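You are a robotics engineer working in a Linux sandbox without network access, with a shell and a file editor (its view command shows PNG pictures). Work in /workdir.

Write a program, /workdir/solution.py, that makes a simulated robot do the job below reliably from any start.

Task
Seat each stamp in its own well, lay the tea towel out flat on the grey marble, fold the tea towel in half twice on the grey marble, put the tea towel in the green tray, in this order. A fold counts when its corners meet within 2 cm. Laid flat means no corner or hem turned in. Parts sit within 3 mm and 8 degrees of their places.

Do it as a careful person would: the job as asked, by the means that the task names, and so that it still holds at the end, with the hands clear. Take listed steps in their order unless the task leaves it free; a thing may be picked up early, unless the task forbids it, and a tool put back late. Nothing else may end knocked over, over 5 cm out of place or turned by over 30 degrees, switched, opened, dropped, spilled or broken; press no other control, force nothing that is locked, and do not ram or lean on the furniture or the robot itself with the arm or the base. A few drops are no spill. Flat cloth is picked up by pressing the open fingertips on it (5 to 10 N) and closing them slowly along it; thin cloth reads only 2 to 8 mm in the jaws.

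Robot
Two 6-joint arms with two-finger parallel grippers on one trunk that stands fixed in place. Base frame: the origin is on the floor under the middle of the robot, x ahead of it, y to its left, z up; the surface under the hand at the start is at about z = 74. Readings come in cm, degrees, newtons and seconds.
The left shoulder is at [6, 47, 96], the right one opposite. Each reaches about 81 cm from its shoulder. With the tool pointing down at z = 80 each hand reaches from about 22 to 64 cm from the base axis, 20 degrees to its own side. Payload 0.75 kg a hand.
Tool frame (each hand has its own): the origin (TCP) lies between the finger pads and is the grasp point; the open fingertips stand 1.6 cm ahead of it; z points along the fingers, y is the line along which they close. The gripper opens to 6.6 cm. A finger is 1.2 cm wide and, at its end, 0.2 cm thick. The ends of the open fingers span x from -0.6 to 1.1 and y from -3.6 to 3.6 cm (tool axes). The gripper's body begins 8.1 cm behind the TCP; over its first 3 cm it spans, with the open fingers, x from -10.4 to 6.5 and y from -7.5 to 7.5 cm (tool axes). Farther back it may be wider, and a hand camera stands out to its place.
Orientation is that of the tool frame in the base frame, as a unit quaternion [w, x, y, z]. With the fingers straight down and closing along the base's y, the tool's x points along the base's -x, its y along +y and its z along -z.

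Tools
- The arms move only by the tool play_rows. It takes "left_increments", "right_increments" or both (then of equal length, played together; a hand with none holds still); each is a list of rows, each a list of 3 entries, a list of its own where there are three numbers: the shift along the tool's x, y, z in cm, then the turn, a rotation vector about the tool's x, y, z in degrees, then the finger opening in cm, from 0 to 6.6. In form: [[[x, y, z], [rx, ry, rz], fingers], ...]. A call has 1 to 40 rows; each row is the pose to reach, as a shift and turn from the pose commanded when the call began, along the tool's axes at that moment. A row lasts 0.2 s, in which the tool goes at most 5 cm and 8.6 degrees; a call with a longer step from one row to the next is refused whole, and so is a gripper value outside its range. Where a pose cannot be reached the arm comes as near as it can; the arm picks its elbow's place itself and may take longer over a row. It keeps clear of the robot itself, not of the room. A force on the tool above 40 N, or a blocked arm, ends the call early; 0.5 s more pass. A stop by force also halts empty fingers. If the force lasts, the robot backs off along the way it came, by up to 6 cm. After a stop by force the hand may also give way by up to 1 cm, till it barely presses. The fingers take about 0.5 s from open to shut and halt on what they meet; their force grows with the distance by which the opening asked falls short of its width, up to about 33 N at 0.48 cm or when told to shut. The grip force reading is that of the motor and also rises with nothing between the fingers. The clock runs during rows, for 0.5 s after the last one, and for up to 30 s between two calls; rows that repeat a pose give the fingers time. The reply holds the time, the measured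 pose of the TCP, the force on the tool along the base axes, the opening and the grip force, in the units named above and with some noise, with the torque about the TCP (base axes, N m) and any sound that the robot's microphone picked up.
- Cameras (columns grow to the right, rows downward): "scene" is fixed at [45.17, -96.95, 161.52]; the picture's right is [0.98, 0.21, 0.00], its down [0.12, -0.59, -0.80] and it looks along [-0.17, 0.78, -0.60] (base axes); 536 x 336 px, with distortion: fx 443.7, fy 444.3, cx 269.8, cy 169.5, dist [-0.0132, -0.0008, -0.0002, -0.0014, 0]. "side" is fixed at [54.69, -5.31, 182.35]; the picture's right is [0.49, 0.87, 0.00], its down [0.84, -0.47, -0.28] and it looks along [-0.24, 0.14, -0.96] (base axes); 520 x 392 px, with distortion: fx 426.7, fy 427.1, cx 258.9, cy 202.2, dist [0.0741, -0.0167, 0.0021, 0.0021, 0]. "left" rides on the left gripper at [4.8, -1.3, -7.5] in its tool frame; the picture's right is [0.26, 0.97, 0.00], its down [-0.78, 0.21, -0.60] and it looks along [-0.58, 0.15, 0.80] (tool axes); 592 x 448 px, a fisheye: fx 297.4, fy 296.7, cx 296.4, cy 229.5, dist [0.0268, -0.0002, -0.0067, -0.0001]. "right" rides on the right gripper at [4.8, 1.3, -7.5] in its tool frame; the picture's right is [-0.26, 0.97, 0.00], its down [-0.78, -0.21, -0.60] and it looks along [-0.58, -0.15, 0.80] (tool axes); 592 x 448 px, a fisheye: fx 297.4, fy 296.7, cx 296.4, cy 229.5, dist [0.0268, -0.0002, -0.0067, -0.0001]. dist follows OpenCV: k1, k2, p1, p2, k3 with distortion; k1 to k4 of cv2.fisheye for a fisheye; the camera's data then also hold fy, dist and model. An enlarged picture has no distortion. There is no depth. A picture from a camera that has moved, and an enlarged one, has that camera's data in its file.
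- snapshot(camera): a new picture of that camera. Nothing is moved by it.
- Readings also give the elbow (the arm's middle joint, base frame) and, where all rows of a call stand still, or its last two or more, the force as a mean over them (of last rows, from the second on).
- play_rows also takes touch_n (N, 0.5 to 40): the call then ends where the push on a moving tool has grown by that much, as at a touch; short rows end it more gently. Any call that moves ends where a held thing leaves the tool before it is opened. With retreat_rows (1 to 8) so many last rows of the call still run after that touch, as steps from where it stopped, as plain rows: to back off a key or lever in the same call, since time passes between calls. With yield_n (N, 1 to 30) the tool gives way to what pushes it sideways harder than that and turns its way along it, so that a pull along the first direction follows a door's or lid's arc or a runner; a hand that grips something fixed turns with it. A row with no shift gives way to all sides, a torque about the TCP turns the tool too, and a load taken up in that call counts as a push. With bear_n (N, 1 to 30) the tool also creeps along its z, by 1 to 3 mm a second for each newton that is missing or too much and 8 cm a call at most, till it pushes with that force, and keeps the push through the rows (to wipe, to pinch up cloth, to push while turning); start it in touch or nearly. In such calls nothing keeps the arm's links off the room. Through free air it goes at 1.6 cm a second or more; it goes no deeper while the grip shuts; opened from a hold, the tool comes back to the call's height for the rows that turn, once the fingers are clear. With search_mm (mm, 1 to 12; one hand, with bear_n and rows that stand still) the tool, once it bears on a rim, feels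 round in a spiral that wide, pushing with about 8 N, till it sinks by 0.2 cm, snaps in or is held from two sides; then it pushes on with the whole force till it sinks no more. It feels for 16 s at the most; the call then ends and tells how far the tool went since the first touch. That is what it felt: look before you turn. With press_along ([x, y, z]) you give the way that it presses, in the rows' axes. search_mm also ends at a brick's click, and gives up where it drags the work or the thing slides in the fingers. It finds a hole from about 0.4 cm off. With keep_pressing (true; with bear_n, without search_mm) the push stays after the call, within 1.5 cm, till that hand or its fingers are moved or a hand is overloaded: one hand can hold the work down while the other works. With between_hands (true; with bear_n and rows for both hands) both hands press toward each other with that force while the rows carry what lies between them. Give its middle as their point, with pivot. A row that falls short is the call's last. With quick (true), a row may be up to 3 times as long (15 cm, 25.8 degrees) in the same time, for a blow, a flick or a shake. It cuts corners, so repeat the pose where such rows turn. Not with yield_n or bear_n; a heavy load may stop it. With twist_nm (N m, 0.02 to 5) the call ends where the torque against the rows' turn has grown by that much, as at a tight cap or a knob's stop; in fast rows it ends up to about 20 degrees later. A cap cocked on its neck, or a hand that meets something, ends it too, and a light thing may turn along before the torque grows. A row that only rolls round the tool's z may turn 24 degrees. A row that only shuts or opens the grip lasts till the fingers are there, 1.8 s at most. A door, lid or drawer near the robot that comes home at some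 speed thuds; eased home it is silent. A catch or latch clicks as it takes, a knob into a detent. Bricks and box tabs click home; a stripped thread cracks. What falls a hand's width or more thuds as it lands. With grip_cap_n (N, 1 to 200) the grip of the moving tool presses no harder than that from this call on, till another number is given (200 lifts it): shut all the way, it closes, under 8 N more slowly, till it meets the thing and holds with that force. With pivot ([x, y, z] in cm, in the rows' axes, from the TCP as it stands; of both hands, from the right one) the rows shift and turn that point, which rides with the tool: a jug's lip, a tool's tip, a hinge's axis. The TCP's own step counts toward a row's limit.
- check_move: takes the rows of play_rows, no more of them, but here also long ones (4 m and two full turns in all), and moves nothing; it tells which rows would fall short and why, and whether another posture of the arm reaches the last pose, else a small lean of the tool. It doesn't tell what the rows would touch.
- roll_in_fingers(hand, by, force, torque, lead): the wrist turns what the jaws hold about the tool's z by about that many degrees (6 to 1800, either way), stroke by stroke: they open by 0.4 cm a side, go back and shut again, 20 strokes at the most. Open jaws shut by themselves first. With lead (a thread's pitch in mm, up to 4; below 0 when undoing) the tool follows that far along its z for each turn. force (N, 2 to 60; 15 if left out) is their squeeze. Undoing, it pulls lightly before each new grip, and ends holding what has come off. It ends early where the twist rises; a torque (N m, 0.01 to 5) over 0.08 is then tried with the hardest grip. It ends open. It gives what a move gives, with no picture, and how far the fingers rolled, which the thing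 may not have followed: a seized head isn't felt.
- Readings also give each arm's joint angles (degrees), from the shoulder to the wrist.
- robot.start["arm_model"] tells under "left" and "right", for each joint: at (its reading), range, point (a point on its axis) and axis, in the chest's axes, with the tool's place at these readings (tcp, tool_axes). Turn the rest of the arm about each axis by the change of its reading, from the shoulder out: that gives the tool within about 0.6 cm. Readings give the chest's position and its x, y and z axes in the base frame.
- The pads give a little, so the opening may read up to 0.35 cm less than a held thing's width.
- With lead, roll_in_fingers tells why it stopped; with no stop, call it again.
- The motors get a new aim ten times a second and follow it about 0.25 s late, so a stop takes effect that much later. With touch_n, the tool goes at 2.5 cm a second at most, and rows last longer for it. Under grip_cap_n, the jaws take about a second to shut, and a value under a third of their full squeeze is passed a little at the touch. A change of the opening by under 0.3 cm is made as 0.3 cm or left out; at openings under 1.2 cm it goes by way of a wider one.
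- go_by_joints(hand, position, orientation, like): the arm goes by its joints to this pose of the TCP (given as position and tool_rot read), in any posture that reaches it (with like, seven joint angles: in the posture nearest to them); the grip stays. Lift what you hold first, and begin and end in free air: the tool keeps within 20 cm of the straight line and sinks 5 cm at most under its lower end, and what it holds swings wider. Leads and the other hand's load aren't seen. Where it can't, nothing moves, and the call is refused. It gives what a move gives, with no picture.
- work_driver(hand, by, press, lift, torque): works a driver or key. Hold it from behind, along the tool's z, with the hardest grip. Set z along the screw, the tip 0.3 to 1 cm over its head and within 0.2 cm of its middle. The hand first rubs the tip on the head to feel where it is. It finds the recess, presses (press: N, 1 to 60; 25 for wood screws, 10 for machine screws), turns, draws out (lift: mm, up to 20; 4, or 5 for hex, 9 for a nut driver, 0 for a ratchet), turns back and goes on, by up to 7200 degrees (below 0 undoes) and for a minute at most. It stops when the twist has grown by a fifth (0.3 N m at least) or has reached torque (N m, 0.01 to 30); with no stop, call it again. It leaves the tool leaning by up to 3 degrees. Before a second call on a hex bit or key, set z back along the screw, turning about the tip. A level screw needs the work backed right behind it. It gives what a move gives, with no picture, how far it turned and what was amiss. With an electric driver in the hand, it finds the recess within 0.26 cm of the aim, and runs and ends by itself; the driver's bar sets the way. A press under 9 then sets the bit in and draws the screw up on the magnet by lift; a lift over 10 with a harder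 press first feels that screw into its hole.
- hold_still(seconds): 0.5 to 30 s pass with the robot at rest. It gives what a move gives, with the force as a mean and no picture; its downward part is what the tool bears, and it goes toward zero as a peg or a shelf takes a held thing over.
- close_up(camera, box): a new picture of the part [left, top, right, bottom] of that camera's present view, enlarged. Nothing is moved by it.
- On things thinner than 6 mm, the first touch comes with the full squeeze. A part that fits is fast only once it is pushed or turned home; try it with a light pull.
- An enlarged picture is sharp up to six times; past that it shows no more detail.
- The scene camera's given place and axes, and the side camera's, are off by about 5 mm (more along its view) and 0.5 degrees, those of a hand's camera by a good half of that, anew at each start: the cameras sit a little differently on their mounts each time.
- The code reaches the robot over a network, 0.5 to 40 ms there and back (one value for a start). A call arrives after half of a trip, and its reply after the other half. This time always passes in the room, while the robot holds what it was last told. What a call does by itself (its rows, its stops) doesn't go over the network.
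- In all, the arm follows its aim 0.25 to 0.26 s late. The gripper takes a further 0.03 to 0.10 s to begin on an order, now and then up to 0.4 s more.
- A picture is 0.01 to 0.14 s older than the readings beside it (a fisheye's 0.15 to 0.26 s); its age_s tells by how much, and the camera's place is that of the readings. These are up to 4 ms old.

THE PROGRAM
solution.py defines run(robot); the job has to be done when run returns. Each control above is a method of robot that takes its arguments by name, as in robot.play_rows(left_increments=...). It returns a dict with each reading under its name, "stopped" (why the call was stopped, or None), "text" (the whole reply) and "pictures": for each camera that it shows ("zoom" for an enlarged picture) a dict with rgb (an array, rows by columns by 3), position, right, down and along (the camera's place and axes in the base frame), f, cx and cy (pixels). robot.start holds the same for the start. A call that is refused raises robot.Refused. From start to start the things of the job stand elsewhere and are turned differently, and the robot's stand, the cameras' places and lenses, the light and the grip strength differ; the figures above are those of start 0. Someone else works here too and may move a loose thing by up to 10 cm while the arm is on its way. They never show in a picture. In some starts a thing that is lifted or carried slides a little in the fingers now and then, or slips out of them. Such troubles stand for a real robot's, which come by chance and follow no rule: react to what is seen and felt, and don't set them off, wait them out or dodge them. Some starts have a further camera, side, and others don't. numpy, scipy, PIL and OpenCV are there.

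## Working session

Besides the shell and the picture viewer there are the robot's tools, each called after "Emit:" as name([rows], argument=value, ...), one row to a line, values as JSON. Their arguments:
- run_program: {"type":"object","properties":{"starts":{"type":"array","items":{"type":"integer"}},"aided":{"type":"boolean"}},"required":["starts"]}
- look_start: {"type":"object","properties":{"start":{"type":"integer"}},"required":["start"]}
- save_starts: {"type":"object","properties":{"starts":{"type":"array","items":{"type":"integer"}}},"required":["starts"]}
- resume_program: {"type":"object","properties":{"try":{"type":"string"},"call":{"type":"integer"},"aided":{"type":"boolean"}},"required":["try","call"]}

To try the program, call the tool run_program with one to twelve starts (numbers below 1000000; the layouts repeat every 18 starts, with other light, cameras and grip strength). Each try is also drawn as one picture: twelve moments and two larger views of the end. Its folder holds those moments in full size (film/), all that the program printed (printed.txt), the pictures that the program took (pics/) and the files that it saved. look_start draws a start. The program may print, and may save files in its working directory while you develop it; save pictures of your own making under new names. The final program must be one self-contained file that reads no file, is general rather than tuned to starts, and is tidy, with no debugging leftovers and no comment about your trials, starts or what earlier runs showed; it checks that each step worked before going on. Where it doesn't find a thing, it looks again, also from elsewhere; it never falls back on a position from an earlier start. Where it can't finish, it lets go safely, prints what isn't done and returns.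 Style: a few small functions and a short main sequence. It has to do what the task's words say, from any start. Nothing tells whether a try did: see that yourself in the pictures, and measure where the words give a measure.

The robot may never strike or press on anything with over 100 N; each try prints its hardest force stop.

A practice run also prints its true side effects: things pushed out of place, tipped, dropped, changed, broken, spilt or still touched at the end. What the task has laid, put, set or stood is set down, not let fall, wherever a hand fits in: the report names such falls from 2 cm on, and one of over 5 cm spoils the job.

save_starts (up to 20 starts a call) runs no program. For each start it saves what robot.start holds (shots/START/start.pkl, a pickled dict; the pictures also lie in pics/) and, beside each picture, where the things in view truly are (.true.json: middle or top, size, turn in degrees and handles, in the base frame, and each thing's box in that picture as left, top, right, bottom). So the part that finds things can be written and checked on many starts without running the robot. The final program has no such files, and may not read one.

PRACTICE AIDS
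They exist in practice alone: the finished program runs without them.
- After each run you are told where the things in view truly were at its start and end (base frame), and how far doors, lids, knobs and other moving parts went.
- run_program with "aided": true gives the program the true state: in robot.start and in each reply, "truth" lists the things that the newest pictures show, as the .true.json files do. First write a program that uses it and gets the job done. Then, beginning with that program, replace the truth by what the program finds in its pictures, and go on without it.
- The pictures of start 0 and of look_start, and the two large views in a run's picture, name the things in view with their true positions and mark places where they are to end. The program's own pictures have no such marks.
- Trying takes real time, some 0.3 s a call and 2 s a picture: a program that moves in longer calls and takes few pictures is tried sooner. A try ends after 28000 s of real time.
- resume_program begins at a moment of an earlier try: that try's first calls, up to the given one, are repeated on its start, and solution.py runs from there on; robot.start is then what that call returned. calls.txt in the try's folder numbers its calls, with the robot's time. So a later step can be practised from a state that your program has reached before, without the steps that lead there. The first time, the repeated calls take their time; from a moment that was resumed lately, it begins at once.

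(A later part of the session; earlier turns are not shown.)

```bash
cd /workdir; cat dev/src/f_fold.py dev/src/g_run.py; cat solution.py | tail -60
```

```text
# ---------------------------------------------------------------- folding the towel

SCOOP_LEAN = 42


def ridge_turn(site, hand, spot, yaw, least=0):
    """The turn with which a hand pinches up a ridge along a bearing, leaning clear of the robot's body; None if it cannot."""
    most = min(8.7 * (spot[0] - site.edge - 5.3), 40)
    return pinch_turn(hand, spot, yaw, [yaw], min(least, most), most)


def slant_for(site, spot, square, most):
    """The least yaw to the left of square to the hems with which the right hand can pinch at a spot, or else the greatest."""
    return next((square + slant for slant in range(9, most, 2) if ridge_turn(site, "right", spot, square + slant) is not None), square + most)


def take_line(arms, site, near, far, yaw, width, force):
    """Pinch up a ridge at both ends of a fold's line at once, and ease it off the marble."""
    ends, turns = {"left": far, "right": near}, {"left": ridge_turn(site, "left", far, yaw)}
    if turns["left"] is not None:
        turns["right"] = ridge_turn(site, "right", near, yaw, max(lean_of(turns["left"]) - 6, 18))
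    if turns.get("right") is None:
        raise Trouble("the towel lies out of reach")
    for hand, turn in turns.items():
        point = at(ends[hand], TABLE + 0.75) - turn.apply(TIPS)
        arms.jump(hand, *tips_at(hand, at(ends[hand] - 2 * SIGN[hand] * way(yaw), TABLE + 9), yaw, 12 * (hand == "right"))[:2])
        arms.move(hand, point + [0, 0, 3.5], turn, width)
        arms.lower_onto(hand, point, turn, within=0.08)
    HOOK[0]("hover", ends)
    pinch(arms, HANDS, force, 6)
    if not lift(arms, HANDS, by=1.2):
        raise Trouble("the fingers did not catch the towel")


def on_middle(towel, spot, outward, hem):
    """The place on the towel's middle line, beside the white stripe nearest to a spot, just inside the hem that lies outward."""
    outward = towel.stripe_way(spot, outward)
    side = way(bearing(outward) + 90)
    beside = side * np.sign(side @ hem) * WHITE_STRIPE / 2
    spot = towel.end_of(spot, outward) - 2.2 * outward
    return towel.white_stripe(spot - beside, side) + beside


def close_view(arms, hand, spot):
    return Towel([view_from_above(arms, hand, spot, 88, 0, box(spot, 8))], spot - 10, spot + 10)


def middle_line(towel, hem):
    """For each hand its end of the line across the towel's middle, as measured from the left edge."""
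    middle = towel.places.mean(0)
    across = towel.stripe_way(middle, [1, 0])
    along = way(bearing(across) + 90)
    middle = towel.end_of(middle, along) - BLUE_LENGTH / 2 * along
    return {hand: on_middle(towel, middle - SIGN[hand] * 12 * across, -SIGN[hand] * across, hem * along) for hand in HANDS}


def tug(arms, site, towel, shift):
    """Swing the towel round by the near part of its right hem, which may then lie on the board."""
    _, far, near, _ = towel.quadrilateral()
    hem = unit(far - near)
    spot, yaw = near + 4.5 * hem + 1.5 * way(bearing(hem) + 90), bearing(hem) + 90
    grip = reach_for(site, "right", np.maximum(spot, [0, site.low + 1]), yaw)
    arms.park("left")
    arms.jump("right", *tips_at("right", at(spot, TABLE + 12), yaw)[:2])
    if not grip or not pick_up(arms, "right", *grip, 4.2, astride=0.3):
        raise Trouble("the hem of the towel was not caught")
    stages = ((0.3, 3.5), (0.9, 4.5), (1, 2.3)) if shift.any() else ((0, 0.6),)
    carry(arms, {"right": [tips_at("right", at(spot + share * shift, TABLE + z), yaw + 1.5 * share * norm(shift)) for share, z in stages]}, 1.2)
    let_go(arms, "right")


def bring_into_reach(arms, site, towel, hem):
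    """Shift the flat towel as little as will let the right hand reach the near end of its middle line; gives that line's ends."""
    for _ in range(4):
        ends = middle_line(towel, hem)
        near, square = ends["right"], bearing(ends["left"] - ends["right"])
        shifts = [vec(max(site.edge + 8.5 - near[0], 0) * (by > 0), -by) for by in np.arange(0, 14, 0.5)]
        shift = next((shift for shift in shifts if slant_for(site, near + shift + [0, 0.3], square, 21) < square + 21), shifts[-1])
        if not shift.any():
            return ends
        if shift[1] < -4.5:
            tug(arms, site, towel, shift[1] * vec(-0.75, 0.9))
        else:
            slide(arms, "right", np.maximum(near - [0, 7], [site.edge + 7, site.low + 2]), shift - [0, 0.7])
        towel = survey(arms, site, 11)
    raise Trouble("the towel could not be brought into reach")


def carry_line(arms, span, stages, lean=0, step=1.8, **options):
    """Take the line between the hands through stages of its middle, its bearing and its height."""
    carry(arms, {hand: [tips_at(hand, at(middle - SIGN[hand] * span / 2 * way(line), TABLE + z), line, lean) for middle, line, z in stages]
                 for hand in HANDS}, step, **options)


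def raise_line(arms, near, far, height, place, turned, lean):
    """Lift the towel by a line until it hangs double, and take that line to a place, turned to a bearing."""
    middle, line = (near + far) / 2, bearing(far - near)
    carry_line(arms, norm(far - near), [(middle, line, 6), (middle, line, height)])
    carry_line(arms, norm(far - near), [((middle + place) / 2, (line + turned) / 2, height), (place, turned, height)], lean)


def lay_outward(arms, site, near, far, depth, lane, reach):
    """Hang the doubled towel before the worktop, and draw it up over the edge until its fold is so far from that."""
    raise_line(arms, near, far, depth + 3.5, vec(site.edge + 10, lane), 90, 12)
    carry_line(arms, norm(far - near), [(vec(site.edge + x, lane), 90, z) for x, z in over_edge(depth, reach)], 12)
    let_go(arms, *HANDS, ahead=(2, 0))
    return vec(site.edge + reach - depth / 2 + 1, lane)


def lay_rightward(arms, site, near, far):
    """Lay the doubled towel down with a brisk pull from the left, so that its fold faces the right hand."""
    span, end = norm(far - near), site.low + 2.5
    x = site.edge + 7 + span / 2
    raise_line(arms, near, far, 23.5, vec(x, end + 24), 0, 0)
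    arms.wait(1.5)
    carry_line(arms, span, [(vec(x, end + y), 0, z) for y, z in ((19.5, 21.6), (14, 18.3), (8.5, 13), (3.5, 6.5))], step=14, quick=True)
    carry_line(arms, span, [(vec(x, end), 0, 1.4)])
    let_go(arms, *HANDS, ahead=(0, -1.5))
    return vec(x, end + 10)


def see_folded(arms, site, near, size):
    arms.park("right")
    picture = overlook(arms, "left", box(near, np.divide(size, 2) + 2))
    return Towel([picture], np.maximum(near - 20, [0, site.low - 1]), near + 20, TABLE + 0.3)


def fold_across(arms, site, towel):
    """Bring the short edges of the flat towel together; gives how it then lies, and the way its fold faces."""
    hem = towel.hem_end()
    ends = bring_into_reach(arms, site, towel, hem)
    square = bearing(ends["left"] - ends["right"])
    for hand in HANDS:
        ends[hand] = on_middle(close_view(arms, hand, ends[hand]), ends[hand], -SIGN[hand] * way(square), hem * way(square + 90))
    near, yaw = ends["right"], slant_for(site, ends["right"], square, 25)
    line = unit(ends["left"] - near)
    fars = ends["left"] + 0.45 * way(square + 90) - np.outer(np.arange(0, 7, 0.5), line)
    far = next((far for far in fars if ridge_turn(site, "left", far, yaw) is not None), fars[-1])
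    take_line(arms, site, near, far, yaw, 3.4, 8)
    far = far + max(WIDTH - 3.8 - norm(ends["left"] - near), 0) * line
    lane = max(site.low + WIDTH / 2 + 2.4, 3)
    if lane < 10:
        middle, facing = lay_outward(arms, site, near, far, LENGTH / 2 - 1.2, lane, 26.5), 0
    else:
        middle, facing = lay_rightward(arms, site, near, far), -90
    return see_folded(arms, site, middle, (LENGTH / 2, WIDTH)[::1 if facing == 0 else -1]), facing, hem


def second_line(half, facing, hem):
    """The ends of the line across the doubled towel: at its fold, which faces along a bearing, and at its hems."""
    a, b, c, d = half.quadrilateral(facing + 90)
    crest, hems = sorted([(a + b) / 2, (c + d) / 2], key=lambda spot: -spot @ way(facing))
    ahead = unit(unit(crest - hems) + way(bearing(half.stripe_way((crest + hems) / 2, way(facing + 90), 9)) - 90))
    middle = hems + (LENGTH / 4 - WHITE_STRIPE * (hem > 0) - 0.1) * ahead + BIAS[0] * (way(facing + 90) if facing == 0 else -way(facing + 90))
    return middle + 9.2 * ahead, middle - 9.2 * ahead


def fold_along(arms, site, half, facing, hem):
    """Fold the doubled towel once more, square to its first fold."""
    far, near = second_line(half, facing, hem)[::1 if facing == 0 else -1]
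    take_line(arms, site, near, far, bearing(far - near), 6.4, FORCE[0])
    lane = min(site.marble[1] - 3, 13)
    return see_folded(arms, site, lay_outward(arms, site, near, far, WIDTH / 2 - 2.5, lane, 17.5), (WIDTH / 2, LENGTH / 2))


def scooping(line, lean=SCOOP_LEAN):
    """The turn of the left hand that slants down toward a fold from along a bearing."""
    return tool(line - 90, lean, line + 180)


def scoop(arms, crest, line, depth, width=3.6):
    """Slide the lower finger of the slanting left hand under a fold, coming from along a bearing, and shut the fingers."""
    turn = scooping(line)
    lower = turn.apply(TIPS + [0, width / 2, 0])
    path = [(at(crest + out * way(line), TABLE + z) - lower, turn, width) for out, z in ((2, 8), (2, 1.5), (1.2, 0.2), (-depth, 0.2))]
    arms.jump("left", *path[0][:2])
    arms.follow({"left": path[:2]})
    arms.follow({"left": path[2:]}, step=0.5)
    arms.follow({"left": [(arms.goal("left")[0] + share * 0.6 * turn.apply([0, width / 2, 0]), None, width * (1 - share))
                          for share in (0.25, 0.5, 0.75, 1, 1, 1)]})
    HOOK[0]("shut")
    return lift(arms, ["left"], by=2)


def put_in_tray(arms, site, packet):
    """Draw the folded towel by the middle of its last fold round toward the tray, and over the rim into it."""
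    site.tray, site.tray_turn = find_tray(arms, site.tray)
    middle, _, _, across = packet.frame()
    crest, line, ahead = packet.end_of(middle, across), bearing(across), site.tray_turn + 90
    skew = next((skew for skew in range(0, 60, 5) if room(
        "left", at(crest + 2 * way(line + skew), TABLE + 2) - scooping(line + skew).apply(TIPS), scooping(line + skew)) > 8), 60)
    if not any(scoop(arms, crest, line + skew, depth) for depth in (1.0, 1.8, 2.6)):
        raise Trouble("the folded towel was not caught")
    path = [(crest + [1.5, 2], 3, 12), (crest + [4, 8], 3, 42), (site.tray - 20 * way(ahead) + [2, 0], 4, ahead - 15),
            (site.tray - 10 * way(ahead), 7, ahead), (site.tray, 5, ahead), (site.tray + 6.3 * way(ahead), 2.2, ahead)]
    turns = [scooping(toward + skew, lean) for (_, _, toward), lean in zip(path, [SCOOP_LEAN] * 5 + [25])]
    carry(arms, {"left": [(at(place, TABLE + z) - turn.apply(TIPS), turn, None) for (place, z, _), turn in zip(path, turns)]}, 1.5)
    arms.follow({"left": [(None, None, 1.2)] * 3 + [(arms.goal("left")[0] - turns[-1].apply([0, 0, 6]), None, None)]}, step=1)
    return Towel([overlook(arms, "left", box(site.tray, TRAY / 2 + 1), -90)], site.tray - 18, site.tray + 18, TRAY_FLOOR + 0.3)
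# ---------------------------------------------------------------- the job

def fold_and_put_away(arms, site):
    """One go at the towel, from however it lies."""
    towel = spread(arms, site)
    half, facing, hem = fold_across(arms, site, towel)
    if half.misfit(WIDTH, LENGTH / 2 - 0.6) > 3.5:
        raise Trouble("the first fold came out crooked")
    packet = fold_along(arms, site, half, facing, hem)
    if packet.misfit(LENGTH / 2 - 0.3, WIDTH / 2 + 0.3) > 3.5:
        raise Trouble("the second fold came out crooked")
    put_in_tray(arms, site, packet)


def put_towel_away(arms):
    """Spread the towel, fold it and lay it in the tray, anew if a step fails. True once that is done."""
    site = Site(arms)
    for _ in range(2):
        try:
            fold_and_put_away(arms, site)
            return True
        except Trouble as trouble:
            print(f"{trouble}; starting anew")
            set_down(arms, site)
    return False


def run(robot):
    arms, undone = Arms(robot), ["the stamps", "the towel"]
    try:
        calibrate(arms)
        undone[:1] = [f"the {name} stamp" for name in seat_stamps(arms)]
        if put_towel_away(arms):
            undone.pop()
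    except (Trouble, robot.Refused) as trouble:
        print(trouble)
    for hand in HANDS:
        arms.fingers(hand, OPEN, OPEN)
        arms.park(hand)
    print("not done: " + ", ".join(undone) if undone else "done")
import sys; sys.path.insert(0,'/workdir/dev')
from dbg import *
def run(robot):
    a,cp=begin(robot); watch_cloth(); v=variant('r080'); main.ROUNDS[0]=4
    try:
        main.calibrate(a); site=main.Site(a)
        if site.marble[1]>20 or site.off_tray(main.survey(a,site).places).min()<-0.5:
            print('stamps',main.seat_stamps(a)); checkpoint(a,'stamps',site=site); main.ROUNDS[0]=3
        t=main.spread(a,site); checkpoint(a,'flat',site=site,towel=t)
        if v%2 and site.marble[1]<20: print('CREASE'); main.tug(a,site,t,vec(0,0)); t=main.survey(a,site)
        half,facing,hem=main.fold_across(a,site,t); checkpoint(a,'half',site=site,half=half,facing=facing,hem=hem)
        pk=main.fold_along(a,site,half,facing,hem); checkpoint(a,'packet',site=site,packet=pk)
        main.put_in_tray(a,site,pk); st(a,'end'); tray(a)
    except Trouble as e: print('TROUBLE',e)
```

```bash
cd /workdir; cat dev/src/d_clothsee.py; cat dev/dbg.py; cat dev/uv.py; cat dev/build.py; ls runs | tail -30
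```

```text
# ---------------------------------------------------------------- seeing marble, tray and towel

MARBLE, TRAY, TRAY_RIM, TRAY_FLOOR = vec(38, 50), vec(27, 20.5), TABLE + 2.2, TABLE + 0.4
LENGTH, WIDTH, BLUE_STRIPE, WHITE_STRIPE = 44.0, 30.2, 3.2, 1.2
WORKTOP = vec(12, -40), vec(72, 80)
SCALE = 6

Corner = namedtuple("Corner", "score place along across sense")


def disc(radius):
    return cv2.getStructuringElement(cv2.MORPH_ELLIPSE, (2 * round(radius * SCALE) + 1,) * 2)


def largest(mask):
    parts, count = ndimage.label(mask)
    return parts == 1 + np.argmax(np.bincount(parts.ravel(), minlength=2)[1:])


def rectangle(places):
    """Middle, size and bearing of the long side of the smallest rectangle round some places."""
    middle, size, angle = cv2.minAreaRect(np.float32(places[:, :2]))
    return vec(*middle), vec(max(size), min(size)), wrap(angle + 90 * (size[1] > size[0]), 180)


def see_marble(picture):
    """Middle of the marble, as the oblong with the best border of grey against wood, and that border's contrast."""
    points = grid(*WORKTOP, TABLE, SCALE)
    rgb = redraw(picture, points)
    warmth = np.where(rgb.max(2) > 40, np.clip(-blueness(rgb), -0.05, 0.45), 0.15)
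    rows, columns = np.int32(MARBLE * SCALE)
    border = np.pad(np.pad(np.zeros((rows - 2 * SCALE, columns - 2 * SCALE)), SCALE, constant_values=-1), SCALE, constant_values=1)
    contrast = cv2.filter2D(warmth, -1, border - border.mean() * np.abs(border) / np.abs(border).mean()) / (border > 0).sum()
    return points[np.unravel_index(contrast.argmax(), contrast.shape)][:2], contrast.max()


def see_tray(picture):
    """Middle, size and bearing of the largest green thing; None if there is none."""
    points = grid(*WORKTOP, TRAY_RIM, SCALE)
    red, green, blue = np.moveaxis(np.log(cv2.GaussianBlur(redraw(picture, points), (0, 0), 1) + np.float32(8)), 2, 0)
    mask = ndimage.binary_opening((green - red > 0.17) & (blue - green < 0.3 * (green - red)), disc(0.2))
    mask &= largest(cv2.dilate(np.uint8(mask), disc(1.5)))
    return rectangle(points[mask]) if mask.sum() > 60 * SCALE ** 2 else None


class Towel:
    """The towel on the worktop, between two corners of a box, as pictures of equal bands of that box show it."""

    def __init__(self, pictures, low, high, height=TABLE):
        self.points = grid(low, high, height + 0.1, SCALE)
        bands = map(redraw, pictures, np.array_split(self.points, len(pictures)))
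        self.rgb = cv2.GaussianBlur(np.vstack(list(bands)), (0, 0), 0.7)
        level = np.log(self.rgb + np.float32(8))
        tint = np.minimum(level[..., 2] - level[..., 0], 3 * (level[..., 2] - level[..., 1]))
        grey = (np.abs(tint) < 0.25) & (self.rgb.min(2) > 40)
        cast, light = (np.median(values[grey]) if grey.any() else 0 for values in (tint, self.rgb.max(2)))
        self.hidden = ndimage.binary_opening((self.rgb.max(2) <= 0.45 * light) & (tint < cast + 0.4), disc(0.4))
        blue = ndimage.binary_opening((tint > cast + 0.25) & (level[..., 1] > level[..., 0]) & ~self.hidden, disc(0.3))
        self.shape = ndimage.binary_fill_holes(largest(cv2.morphologyEx(np.uint8(blue), cv2.MORPH_CLOSE, disc(1.2))))
        self.blue = blue & self.shape
        self.places = self.points[self.shape][:, :2]
        if len(self.places) < 5 * SCALE ** 2:
            raise Trouble("the towel is not where it was expected")
        self.edge = max(cv2.findContours(np.uint8(self.shape), cv2.RETR_EXTERNAL, cv2.CHAIN_APPROX_NONE)[0], key=len)[:, 0, ::-1]
        self.outline = self.points[tuple(self.edge.T)][:, :2]

    def inner(self):
        """Places well inside of its outline."""
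        return self.points[cv2.erode(np.uint8(self.shape), disc(2)) > 0][::7, :2]

    def corners(self):
        """What looks most like corners of its blue part, best first, with the ways along the long and the short side."""
        u, v = np.meshgrid(np.arange(-2.9, 7, 0.4), np.arange(-1.9, 4, 0.4), indexing="ij")
        inside = (u > 0) & (v > 0)
        stripe = inside & (u % (BLUE_STRIPE + WHITE_STRIPE) < BLUE_STRIPE)
        near = np.exp(-np.hypot(u, v) / 4)
        weights = sum(share * part * near / near[part].sum() for share, part in ((1, stripe), (-0.3, inside & ~stripe), (-1.5, ~inside)))
        blue = np.pad(np.float32(self.blue), 9 * SCALE)
        covered = np.pad(np.float32(self.shape | self.hidden), 9 * SCALE, constant_values=1)
        turns, scores = list(itertools.product(range(0, 360, 6), (90, -90))), []
        for angle, side in turns:
            offsets = np.int32(np.round(SCALE * (u[..., None] * way(angle) + v[..., None] * way(angle + side) + 9)))
            scores.append(sum(image[tuple(np.moveaxis(self.edge[:, None] + offsets[part], 2, 0))] @ weights[part]
                              for image, part in ((blue, inside), (covered, ~inside))))
        scores, places, found = np.array(scores), self.outline, []
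        while scores.max() > 0.3:
            turn, spot = np.unravel_index(scores.argmax(), scores.shape)
            found.append(Corner(scores.max(), places[spot], way(turns[turn][0]), way(sum(turns[turn])), turns[turn][1] // 90))
            scores[:, norm(places - places[spot]) < 4] = 0
        return found

    def frame(self, facing=90):
        """Middle and size of the rectangle round its blue part, and the ways along the long and the short side."""
        middle, size, angle = rectangle(self.places)
        angle = wrap(angle - facing, 180) + facing
        return middle, size, way(angle), way(angle - 90)

    def quadrilateral(self, facing=90):
        """Where straight lines along its four sides meet, in order round it, a long side first."""
        middle, size, along, across = self.frame(facing)
        lines = []
        for out, (reach, half) in zip((along, across, -along, -across), itertools.cycle((size / 2, size[::-1] / 2))):
            side = way(bearing(out) + 90)
            depth, place = (self.outline - middle) @ out, (self.outline - middle) @ side
            near = (depth > max(reach - 4, 0)) & (np.abs(place) < half - 2)
            slope, offset = np.polyfit(place[near], depth[near], 1) if near.sum() > 10 else (0, reach)
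            lines.append(np.r_[out - slope * side, offset])
        return np.array([middle + np.linalg.solve([a[:2], b[:2]], [a[2], b[2]]) for a, b in zip(lines, np.roll(lines, -1, 0))])

    def misfit(self, length, width):
        """By how many cm, at worst, it differs from a whole rectangle of this size."""
        tips = self.quadrilateral()
        sides = norm(np.roll(tips, -1, 0) - tips) - [length, width, length, width]
        bulges = [cv2.pointPolygonTest(np.float32(tips), place.tolist(), True) for place in self.outline[::3]]
        return max(np.abs(sides).max() / 1.3, np.abs(bulges).max(), max(norm(self.outline - tip).min() for tip in tips))

    def colours(self, places):
        rows, columns = np.moveaxis((places - self.points[0, 0, :2]) * SCALE, -1, 0).astype(np.float32)
        return np.log(cv2.remap(self.rgb, columns, rows, cv2.INTER_LINEAR) + np.float32(8))

    def hem_end(self):
        """1 if, lying flat, it has its white hem at the left end, else -1."""
        a, b, c, d = self.quadrilateral()
        unlike = []
        for ends, out in (((a, d), unit(a - b)), ((b, c), unit(b - a))):
            line = np.linspace(*ends, 60)[3:-3, None]
            beyond, stripe = (self.colours(line + np.outer(start + vec(0.4, 0.6, 0.8), out)) for start in (0, -BLUE_STRIPE - WHITE_STRIPE))
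            unlike.append(np.abs(beyond - stripe).mean())
        return 1 if unlike[0] < unlike[1] else -1

    def stripe_way(self, point, roughly, within=12):
        """The way in which the stripes run near a point."""
        smooth = cv2.GaussianBlur(np.float32(self.blue), (0, 0), 2)
        slopes = np.gradient(smooth, axis=0) + 1j * np.gradient(smooth, axis=1)
        near = (norm(self.points[..., :2] - point) < within) & (cv2.erode(np.uint8(self.shape), disc(1)) > 0)
        angle = np.degrees(np.angle(-(slopes[near] ** 2).sum())) / 2
        return way(bearing(roughly) + wrap(angle - bearing(roughly), 180))

    def white_stripe(self, point, along):
        """The place on the middle line of the white stripe that is nearest to a point."""
        offsets = self.points[self.blue][:, :2] - point
        phases = offsets[norm(offsets) < 6.6] @ along * 2 * np.pi / (BLUE_STRIPE + WHITE_STRIPE)
        taper = np.cos(norm(offsets[norm(offsets) < 6.6]) / 6.6 * np.pi / 2)
        return point + along * np.angle(-taper @ np.exp(1j * phases)) * (BLUE_STRIPE + WHITE_STRIPE) / (2 * np.pi)

    def end_of(self, point, out):
        """Where a line from a point leaves it."""
        band = self.places[np.abs((self.places - point) @ way(bearing(out) + 90)) < 2.2]
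        if len(band) < 5 * SCALE ** 2:
            raise Trouble("the towel is no longer where it was")
        return point + out * np.percentile((band - point) @ out, 99)
"""dev helpers: logging arms, state save/restore for resume"""
import sys,time,pickle,os,glob
sys.path.insert(0,'/workdir/dev')
import main
from main import *
np.set_printoptions(precision=2,suppress=True,linewidth=200)
T0=time.time()
_call=Arms.call
def call(self,control,**k):
    r=_call(self,control,**k)
    extra=[l for l in r['text'].split('\n') if l and not l.startswith(('time','left_','right_','chest','left joints','right joints','stops so'))]
    if extra: print('   note:',r['time'],control,extra)
    return r
Arms.call=call
def show(a,tag,*hs):
    print(f"[{a.read['time']:.1f}s/{time.time()-T0:.0f}s] {tag}",*[f"{h} at {a.pose(h)[0]} off {a.pose(h)[0]-a.goal(h)[0]} F{a.read[h+'_force']} gap {a.gap(h)} q{a.joints(h).round().astype(int)}" for h in hs])
def thing(src,name):
    for t in (src.read if isinstance(src,Arms) else src).get('truth') or []:
        if t['name']==name: return t
def keep(name,obj): pickle.dump(obj,open(name+'.pkl','wb'))
def load(run,name): return pickle.load(open(glob.glob(f'/workdir/runs/{run}*/{name}.pkl')[0],'rb'))
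def quiet():
    sys.stdout=open('log.txt','w',buffering=1)
def draw(pic,solids,pose,spots=None):
    im=np.array(pic['rgb']).copy()
    if spots is not None:
        for u,v in spots.astype(int): im[v,u]=(0,255,255)
    for s in solids:
        c=project(pic,placed(s,pose)); cv2.polylines(im,[np.int32(cv2.convexHull(np.float32(c))*16)],True,(0,0,0),1,cv2.LINE_AA,4)
    return im
NPIC=[0]
def save(tag,im):
    os.makedirs('dbg',exist_ok=True); NPIC[0]+=1; cv2.imwrite(f'dbg/{NPIC[0]:03d}_{tag}.jpg',np.ascontiguousarray(im[...,::-1])); return NPIC[0]
def short(v):
    if isinstance(v,np.ndarray): return str(v) if v.size<25 else f'array{v.shape}'
    if isinstance(v,(tuple,list)): return '('+', '.join(short(x) for x in v[:8])+')'
    if isinstance(v,Rot): return 'R'
    if isinstance(v,dict): return 'pic' if 'rgb' in v else '{'+', '.join(f'{k}:{short(x)}' for k,x in v.items())+'}'
    if isinstance(v,Arms): return ''
    if isinstance(v,float): return f'{v:.2f}'
    return str(v)
ARMS=[None]
def trace(*names):
    for n in names:
        def wrapf(f,n):
            def g(*a,**k):
                if a and isinstance(a[0],Arms): ARMS[0]=a[0]
                try: r=f(*a,**k)
                except Trouble as e:
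                    print(f'[{ARMS[0].read["time"]:.0f}s] {n} raised',e); raise
                A=ARMS[0]
                print(f'[{A.read["time"] if A else 0:.0f}s/{time.time()-T0:.0f}] {n}{short([x for x in a if isinstance(x,str)])} ->',short(r)); return r
            return g
        setattr(main,n,wrapf(getattr(main,n),n))
def watch_fits():
    _fo=main.fit_outline
    def fo(picture,solids,spots,g,f):
        r=_fo(picture,solids,spots,g,f); n=save('fit',draw(picture,solids,r[0],spots)); keep(f'dbg/{n:03d}',(picture,g,f)); print('     fit',n,r[0],round(r[1],2),'moved',r[0]-g[0]); return r
    main.fit_outline=fo

def watch_moves():
    _lo=Arms.lower_onto
    def lo(s,h,p,R,**k):
        r=_lo(s,h,p,R,**k); print('     lower_onto miss',s.pose(h)[0]-p,s.gap(h)); return r
    Arms.lower_onto=lo
    _ph=main.press_home
    def ph(a,seat,turn):
        r=_ph(a,seat,turn); print('     press_home',r,a.pose('right')[0]-seat,a.read['right_force']); return r
    main.press_home=ph

# ---- checkpoints for resume_program
def ncalls():
    return NC[0]
NC=[0]
class Counting:
    def __init__(s,robot): s._r=robot; s.start=robot.start; s.Refused=robot.Refused
    def __getattr__(s,n):
        f=getattr(s._r,n)
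        def g(**k):
            NC[0]+=1; r=f(**k); LAST[0]=r; return r
        return g
LAST=[None]
def checkpoint(a,tag,**extra):
    a.wait(); st={k:v for k,v in a.__dict__.items() if k!='robot'}
    keep('cp_'+tag,dict(state=st,start=a.robot.start,n=NC[0],extra=extra)); print('CHECKPOINT',tag,'call',NC[0],'time',a.read['time'])
def begin(robot):
    """Arms, and the extras of the checkpoint if this is a resumed run"""
    quiet(); r=Counting(robot)
    if robot.start['time']<0.01: a=Arms(r); ARMS[0]=a; return a,None
    for f in sorted(glob.glob('/workdir/runs/*/cp_*.pkl')):
        c=pickle.load(open(f,'rb')); rd=c['state']['read']
        if abs(rd['time']-robot.start['time'])<0.3 and norm(vec(*rd['left_position'])-robot.start['left_position'])<0.3 and norm(vec(*rd['right_position'])-robot.start['right_position'])<0.3:
            r.start=c['start']; a=Arms(r); a.__dict__.update(c['state']); a.read.update(robot.start); NC[0]=c['n']; ARMS[0]=a; print('resumed',f); return a,dict(c['extra'],tag=f.split('cp_')[1][:-4])
    raise SystemExit('no checkpoint')
def corners(a):
    t=thing(a,'tea towel'); return None if t is None else np.array(t['own_corners'])
def towel(a,tag=''):
    t=thing(a,'tea towel'); print('   towel',tag,*((t['own_corners'],t['lies_open'],'top',t['top_z']) if t else ['unseen']))
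def shot(a,tag,pic):
    n=save(tag,pic['rgb']); keep(f'dbg/{n:03d}_{tag}',dict(pic=pic,towel=thing(a,'tea towel'),truth=a.read.get('truth')))
_look=Arms.look
def look(s,*x,**k):
    p=_look(s,*x,**k)
    if LAST[0] and LAST[0].get('truth'): s.read['truth']=LAST[0]['truth']
    return p
Arms.look=look
def draw_towel(T,C=None,true=None):
    im=T.rgb.copy(); px=lambda p:tuple(np.int32((np.asarray(p)[:2]-T.points[0,0,:2])[::-1]*SCALE).tolist())
    cv2.drawContours(im,cv2.findContours(np.uint8(T.shape),cv2.RETR_EXTERNAL,cv2.CHAIN_APPROX_NONE)[0],-1,(255,255,0),1)
    for s,c,l,w,_ in C or []:
        if s<0.45: continue
        cv2.line(im,px(c),px(c+5*l),(255,0,0),2); cv2.line(im,px(c),px(c+2.5*w),(0,255,0),2); cv2.putText(im,'%d'%(100*s),px(c-2*l-2*w),0,0.45,(0,0,0),1,cv2.LINE_AA)
    for i,c in enumerate([] if true is None else true): cv2.circle(im,px(c),3,(255,0,255),-1)
    return im
def tray(a,tag=''):
    t=thing(a,'green tray'); print('   tray',tag,t and {k:v for k,v in t.items() if k not in('name','box','size')})
def variant(name):
    os.makedirs('/workdir/locks',exist_ok=True)
    for i in range(99):
        try: os.mkdir(f'/workdir/locks/{name}_{i}'); print('VARIANT',i,time.strftime('%H:%M:%S')); return i
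        except FileExistsError: pass
def survey_dbg(a,yc,tag):
    a.follow({h:[(None,None,OPEN)] for h in HANDS}); a.park('right')
    area=np.array([[x,yc+y,74] for x in (21,61) for y in (-26,0,26)],float)
    pic=overlook(a,area); shot(a,tag,pic); towel(a); return pic
def P(h,p,yaw=None,g=None): return (p,upright(h,p,yaw),g)
def meet(a):
    c=corners(a); print('   meet 03/12',norm(c[0]-c[3]).round(1),norm(c[1]-c[2]).round(1),'01/23',norm(c[0]-c[1]).round(1),norm(c[2]-c[3]).round(1),'02/13',norm(c[0]-c[2]).round(1),norm(c[1]-c[3]).round(1))
def pinch2(a,h,spot,turn,width,force=6):
    point = at(spot, TABLE + 0.8) - turn.apply(TIPS)
    a.follow({h: [(point + [0, 0, 4], turn, width), (point, None, None)]}, step=1.5)
    down = turn.inv().apply([0, 0, -1]).tolist()
    a.fingers(h, *[width] * 5, bear_n=force, press_along=down)
    for _ in range(3):
        g=a.gap(h); ok=a.fingers(h, g/2, 0, 0, bear_n=force, press_along=down)
        if ok: break
def TP(h,p,yaw=None,g=None):
    """pose that puts the fingertips at p"""
    R=upright(h,p+[0,0,1.65],yaw); return (p-R.apply(TIPS),R,g)

def watch_cloth():
    """log the towel steps with the truth"""
    def after(name,f):
        g0=getattr(main,name)
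        def g(*a,**k):
            A=a[0]
            try: r=g0(*a,**k)
            except Trouble as e: print(f'[{A.read["time"]:.0f}s] {name} raised',e); raise
            print(f'[{A.read["time"]:.0f}s/{time.time()-T0:.0f}] {name}',*[x for x in a if isinstance(x,str)],end=' '); f(A,a,r); return r
        setattr(main,name,g)
    def tw(A):
        t=thing(A,'tea towel'); return 'unseen' if t is None else f"{t['own_corners']} {t['lies_open']} top {t['top_z']}".replace(', ',',')
    SPOT={}
    def cd(A,a,r): SPOT[a[1]]=(a[2],a[4]); print('spot',a[2].round(1),'yaw',round(yaw_of(a[3])),'z miss',round(tips_of(A.pose(a[1]))[2]-74,1))
    after('come_down',cd)
    def hook(tag,ends=None):
        A=ARMS[0]
        if ends: SPOT.update({h:(ends[h],A.grip[h]) for h in ends})
        if tag in('hover','pressed'): print('    ',tag,*[f'{h} {(tips_of(A.pose(h))-at(SPOT[h][0],74)).round(2)} roll {np.degrees(A.pose(h)[1].apply([0,1,0])[2]):.1f}' for h in HANDS if h in SPOT and A.grip[h]>0 and A.pose(h)[0][2]<78],end=' ')
        st(A,tag)
        if tag=='pulled': tray(A)
    main.HOOK[0]=hook
    def pin(A,a,r):
        for i,h in enumerate(a[1]):
            p,R=A.pose(h); tip=p+R.apply(TIPS); c=corners(A)
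            print(('[%ds/0] pinch '%A.read['time'] if i else '')+h,'spot',SPOT[h][0].round(1),'miss',(tip-at(SPOT[h][0],74)).round(1),'lean',round(np.degrees(np.arccos(-R.apply([0,0,1])[2]))),'w',SPOT[h][1],'gap',A.gap(h),'roll',round(np.degrees(R.apply([0,1,0])[2]),2),'' if c is None else f'nearest c{norm(c-tip).argmin()} {norm(c-tip).min():.1f}',str(c.tolist()).replace(', ',',') if c is not None and i else '')
    after('pinch',pin)
    after('lift',lambda A,a,r:print(r,[A.gap(h) for h in a[1]],tw(A)))
    after('stretch',lambda A,a,r:print(round(r,1),[A.gap(h) for h in HANDS],tw(A)))
    after('trail',lambda A,a,r:print(tw(A)))
    after('carry_edge',lambda A,a,r:print(tw(A)))
    after('take_long_edge',lambda A,a,r:print(r))
    after('tug',lambda A,a,r:print(a[3],tw(A)))
    after('pull_off_tray',lambda A,a,r:print(r,tw(A)))
    after('let_go',lambda A,a,r:print(tw(A)))
    after('take_corner',lambda A,a,r:print(r and (round(r.score,2),r.sense,round(bearing(r.along)))))
    after('find_tray',lambda A,a,r:print(r,(thing(A,'green tray') or {}).get('centre'),(thing(A,'green tray') or {}).get('yaw')))
    def sv(A,a,r):
        print('sides',norm(np.roll(r.quadrilateral(),-1,0)-r.quadrilateral()),'misfit',round(r.misfit(42.8,30.2),2),round(r.misfit(42.8,15.1),2),'hem',r.hem_end(),tw(A))
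    after('survey',sv)
    after('see_folded',lambda A,a,r:print('sides',norm(np.roll(r.quadrilateral(),-1,0)-r.quadrilateral()),'misfit',round(r.misfit(max(a[3]),min(a[3])),2),tw(A),corner_gap(A)))
    after('slide',lambda A,a,r:print(a[2],a[3],tw(A)))
    _i=Towel.__init__
    def init(s,pic,low,high,height=TABLE):
        A=ARMS[0]; n=NPIC[0]+1; os.makedirs('dbg',exist_ok=True); keep(f'dbg/{n:03d}',dict(pic=pic,low=low,high=high,height=height,towel=thing(A,'tea towel')))
        try: _i(s,pic,low,high,height)
        except Trouble: save('none',pic[0]['rgb']); raise
        caller=sys._getframe(1).f_code.co_name
        save(caller,draw_towel(s,s.corners() if caller in('survey','take_corner','take_long_edge') else None,corners(A)))
    Towel.__init__=init
def corner_gap(a):
    c=corners(a); return None if c is None else f'MAX {norm(c[:,None]-c).max():.1f} 01/23 {norm(c[0]-c[1]):.1f} {norm(c[2]-c[3]):.1f} 03/12 {norm(c[0]-c[3]):.1f} {norm(c[1]-c[2]):.1f}'

def watch_carry():
    g0=main.carry
    def g(a,paths,*x,**k):
        g0(a,paths,*x,**k); t=thing(a,'tea towel'); print('     carried',[(a.pose(h)[0].round(1).tolist(),a.gap(h)) for h in paths],t and str(t['own_corners']).replace(', ',','))
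    main.carry=g
def flat_state(a,site,run,n):
    d=pickle.load(open(f'/workdir/runs/{run}/dbg/{n:03d}.pkl','rb')); return Towel(d['pic'],d['low'],d['high'],d['height'])

def st(a,tag): t=thing(a,'tea towel'); print('   ',tag,t and str(t['own_corners']).replace(', ',','),t and t['top_z'],corner_gap(a))
def leaned(p,yaw,lean,toward): R=tool(yaw,lean,toward); return (p-R.apply(TIPS),R,None)
def tips(a,h): p,R=a.goal(h); return p+R.apply(TIPS)
def watch_sink():
    _s=Arms.sink
    def s(a,h,*x,**k):
        r=_s(a,h,*x,**k); print('     sink miss',(a.pose(h)[0]-a.goal(h)[0]).round(2)); return r
    Arms.sink=s
"""fold error parts: python3 dev/uv.py runs/077_start*
fold 1: e = bottom minus top length, s = bottom minus top sideways (+y), at the right / left end
fold 2: d = inner excess bottom/top, m = bottom minus top half length, h = bottom minus top half toward the hems, e' = inner minus outer toward the hems"""
import sys,re,ast,numpy as np
def cs(l):
    m=re.search(r'\[\[.*?\]\]',l); return m and np.array(ast.literal_eval(m[0]))
def mx(c): return np.linalg.norm(c[:,None]-c,axis=-1).max()
for d in sys.argv[1:]:
    L=open(d+'/log.txt').read().split('\n'); out=d[5:].replace('_start','/'); n=0; flat=None; slid=''
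    for l in L:
        if '] survey' in l and cs(l) is not None: flat=cs(l); n=0
        if '] slide' in l: slid='S'
        c=cs(l)
        if c is None: continue
        if '] see_folded' in l and mx(c)>20:
            if n: out+=' (again)'; continue
            n=1; face=np.sign(np.cross(flat[1,:2]-flat[0,:2],flat[2,:2]-flat[1,:2])); hem=np.sign(flat[0,1]-flat[1,1])
            w=c[0,:2]-c[3,:2]+c[1,:2]-c[2,:2]; rightward=abs(w[0])>abs(w[1])
            top=[0,3] if (hem>0) else [1,2]; bot=[1,2] if hem>0 else [0,3]
            w=w/np.linalg.norm(w)
            if rightward: w*=np.sign(w[0]); u=np.array([-w[1],w[0]])
            else: w*=np.sign(w[1]); u=np.array([-w[1],w[0]])
            k=np.argsort(c[top,:2]@w); top=[top[i] for i in k]; bot=[bot[i] for i in k]
            D=(c[bot]-c[top])[:,:2]
            out+=f" f{face:+.0f} h{hem:+.0f} {'R' if rightward else 'O'}{slid:1s} e {D[0]@u:+.1f} {D[1]@u:+.1f} s {D[0]@w:+.1f} {D[1]@w:+.1f} z {c[bot[0],2]-74.1:.1f}/{c[top[0],2]-74.1:.1f} {c[bot[1],2]-74.1:.1f}/{c[top[1],2]-74.1:.1f}"
        elif n and ('] see_folded' in l or l.strip().startswith('end')):
            end=l.strip().startswith('end')
            u=np.array([0,-1.]) if end else np.array([-1.,0]); v=(np.array([1.,0]) if end else np.array([0,-1.]))*(-1 if rightward else 1)
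            b,t=(0,1) if not rightward else (1,0)
            ob,ib,it,ot=(c[i,:2] for i in (top[b],bot[b],bot[t],top[t]))
            out+=f" | {'tray' if end else 'F2'} d {(ib-ob)@u:+.1f} {(it-ot)@u:+.1f} m {(ob+ib-it-ot)@u/2:+.1f} h {(ob+ib-it-ot)@v/2:+.1f} e' {(ib-ob)@v:+.1f} {(it-ot)@v:+.1f} MAX {mx(c[:,:2]):.1f}/{mx(c):.1f}"
    if n: print(out)
import glob
open('/workdir/dev/main.py','w').write('\n\n'.join(open(f).read() for f in sorted(glob.glob('/workdir/dev/src/*.py'))))
077_start81
077_start82
077_start85
077_start86
077_start89
078_start1
079_start46
079_start48
079_start49
079_start51
079_start90
079_start91
079_start92
079_start93
079_start95
079_start97
079_start98
079_start99
080_start108
080_start109
080_start110
080_start111
080_start112
080_start113
080_start114
080_start115
080_start116
080_start117
080_start118
080_start119
```

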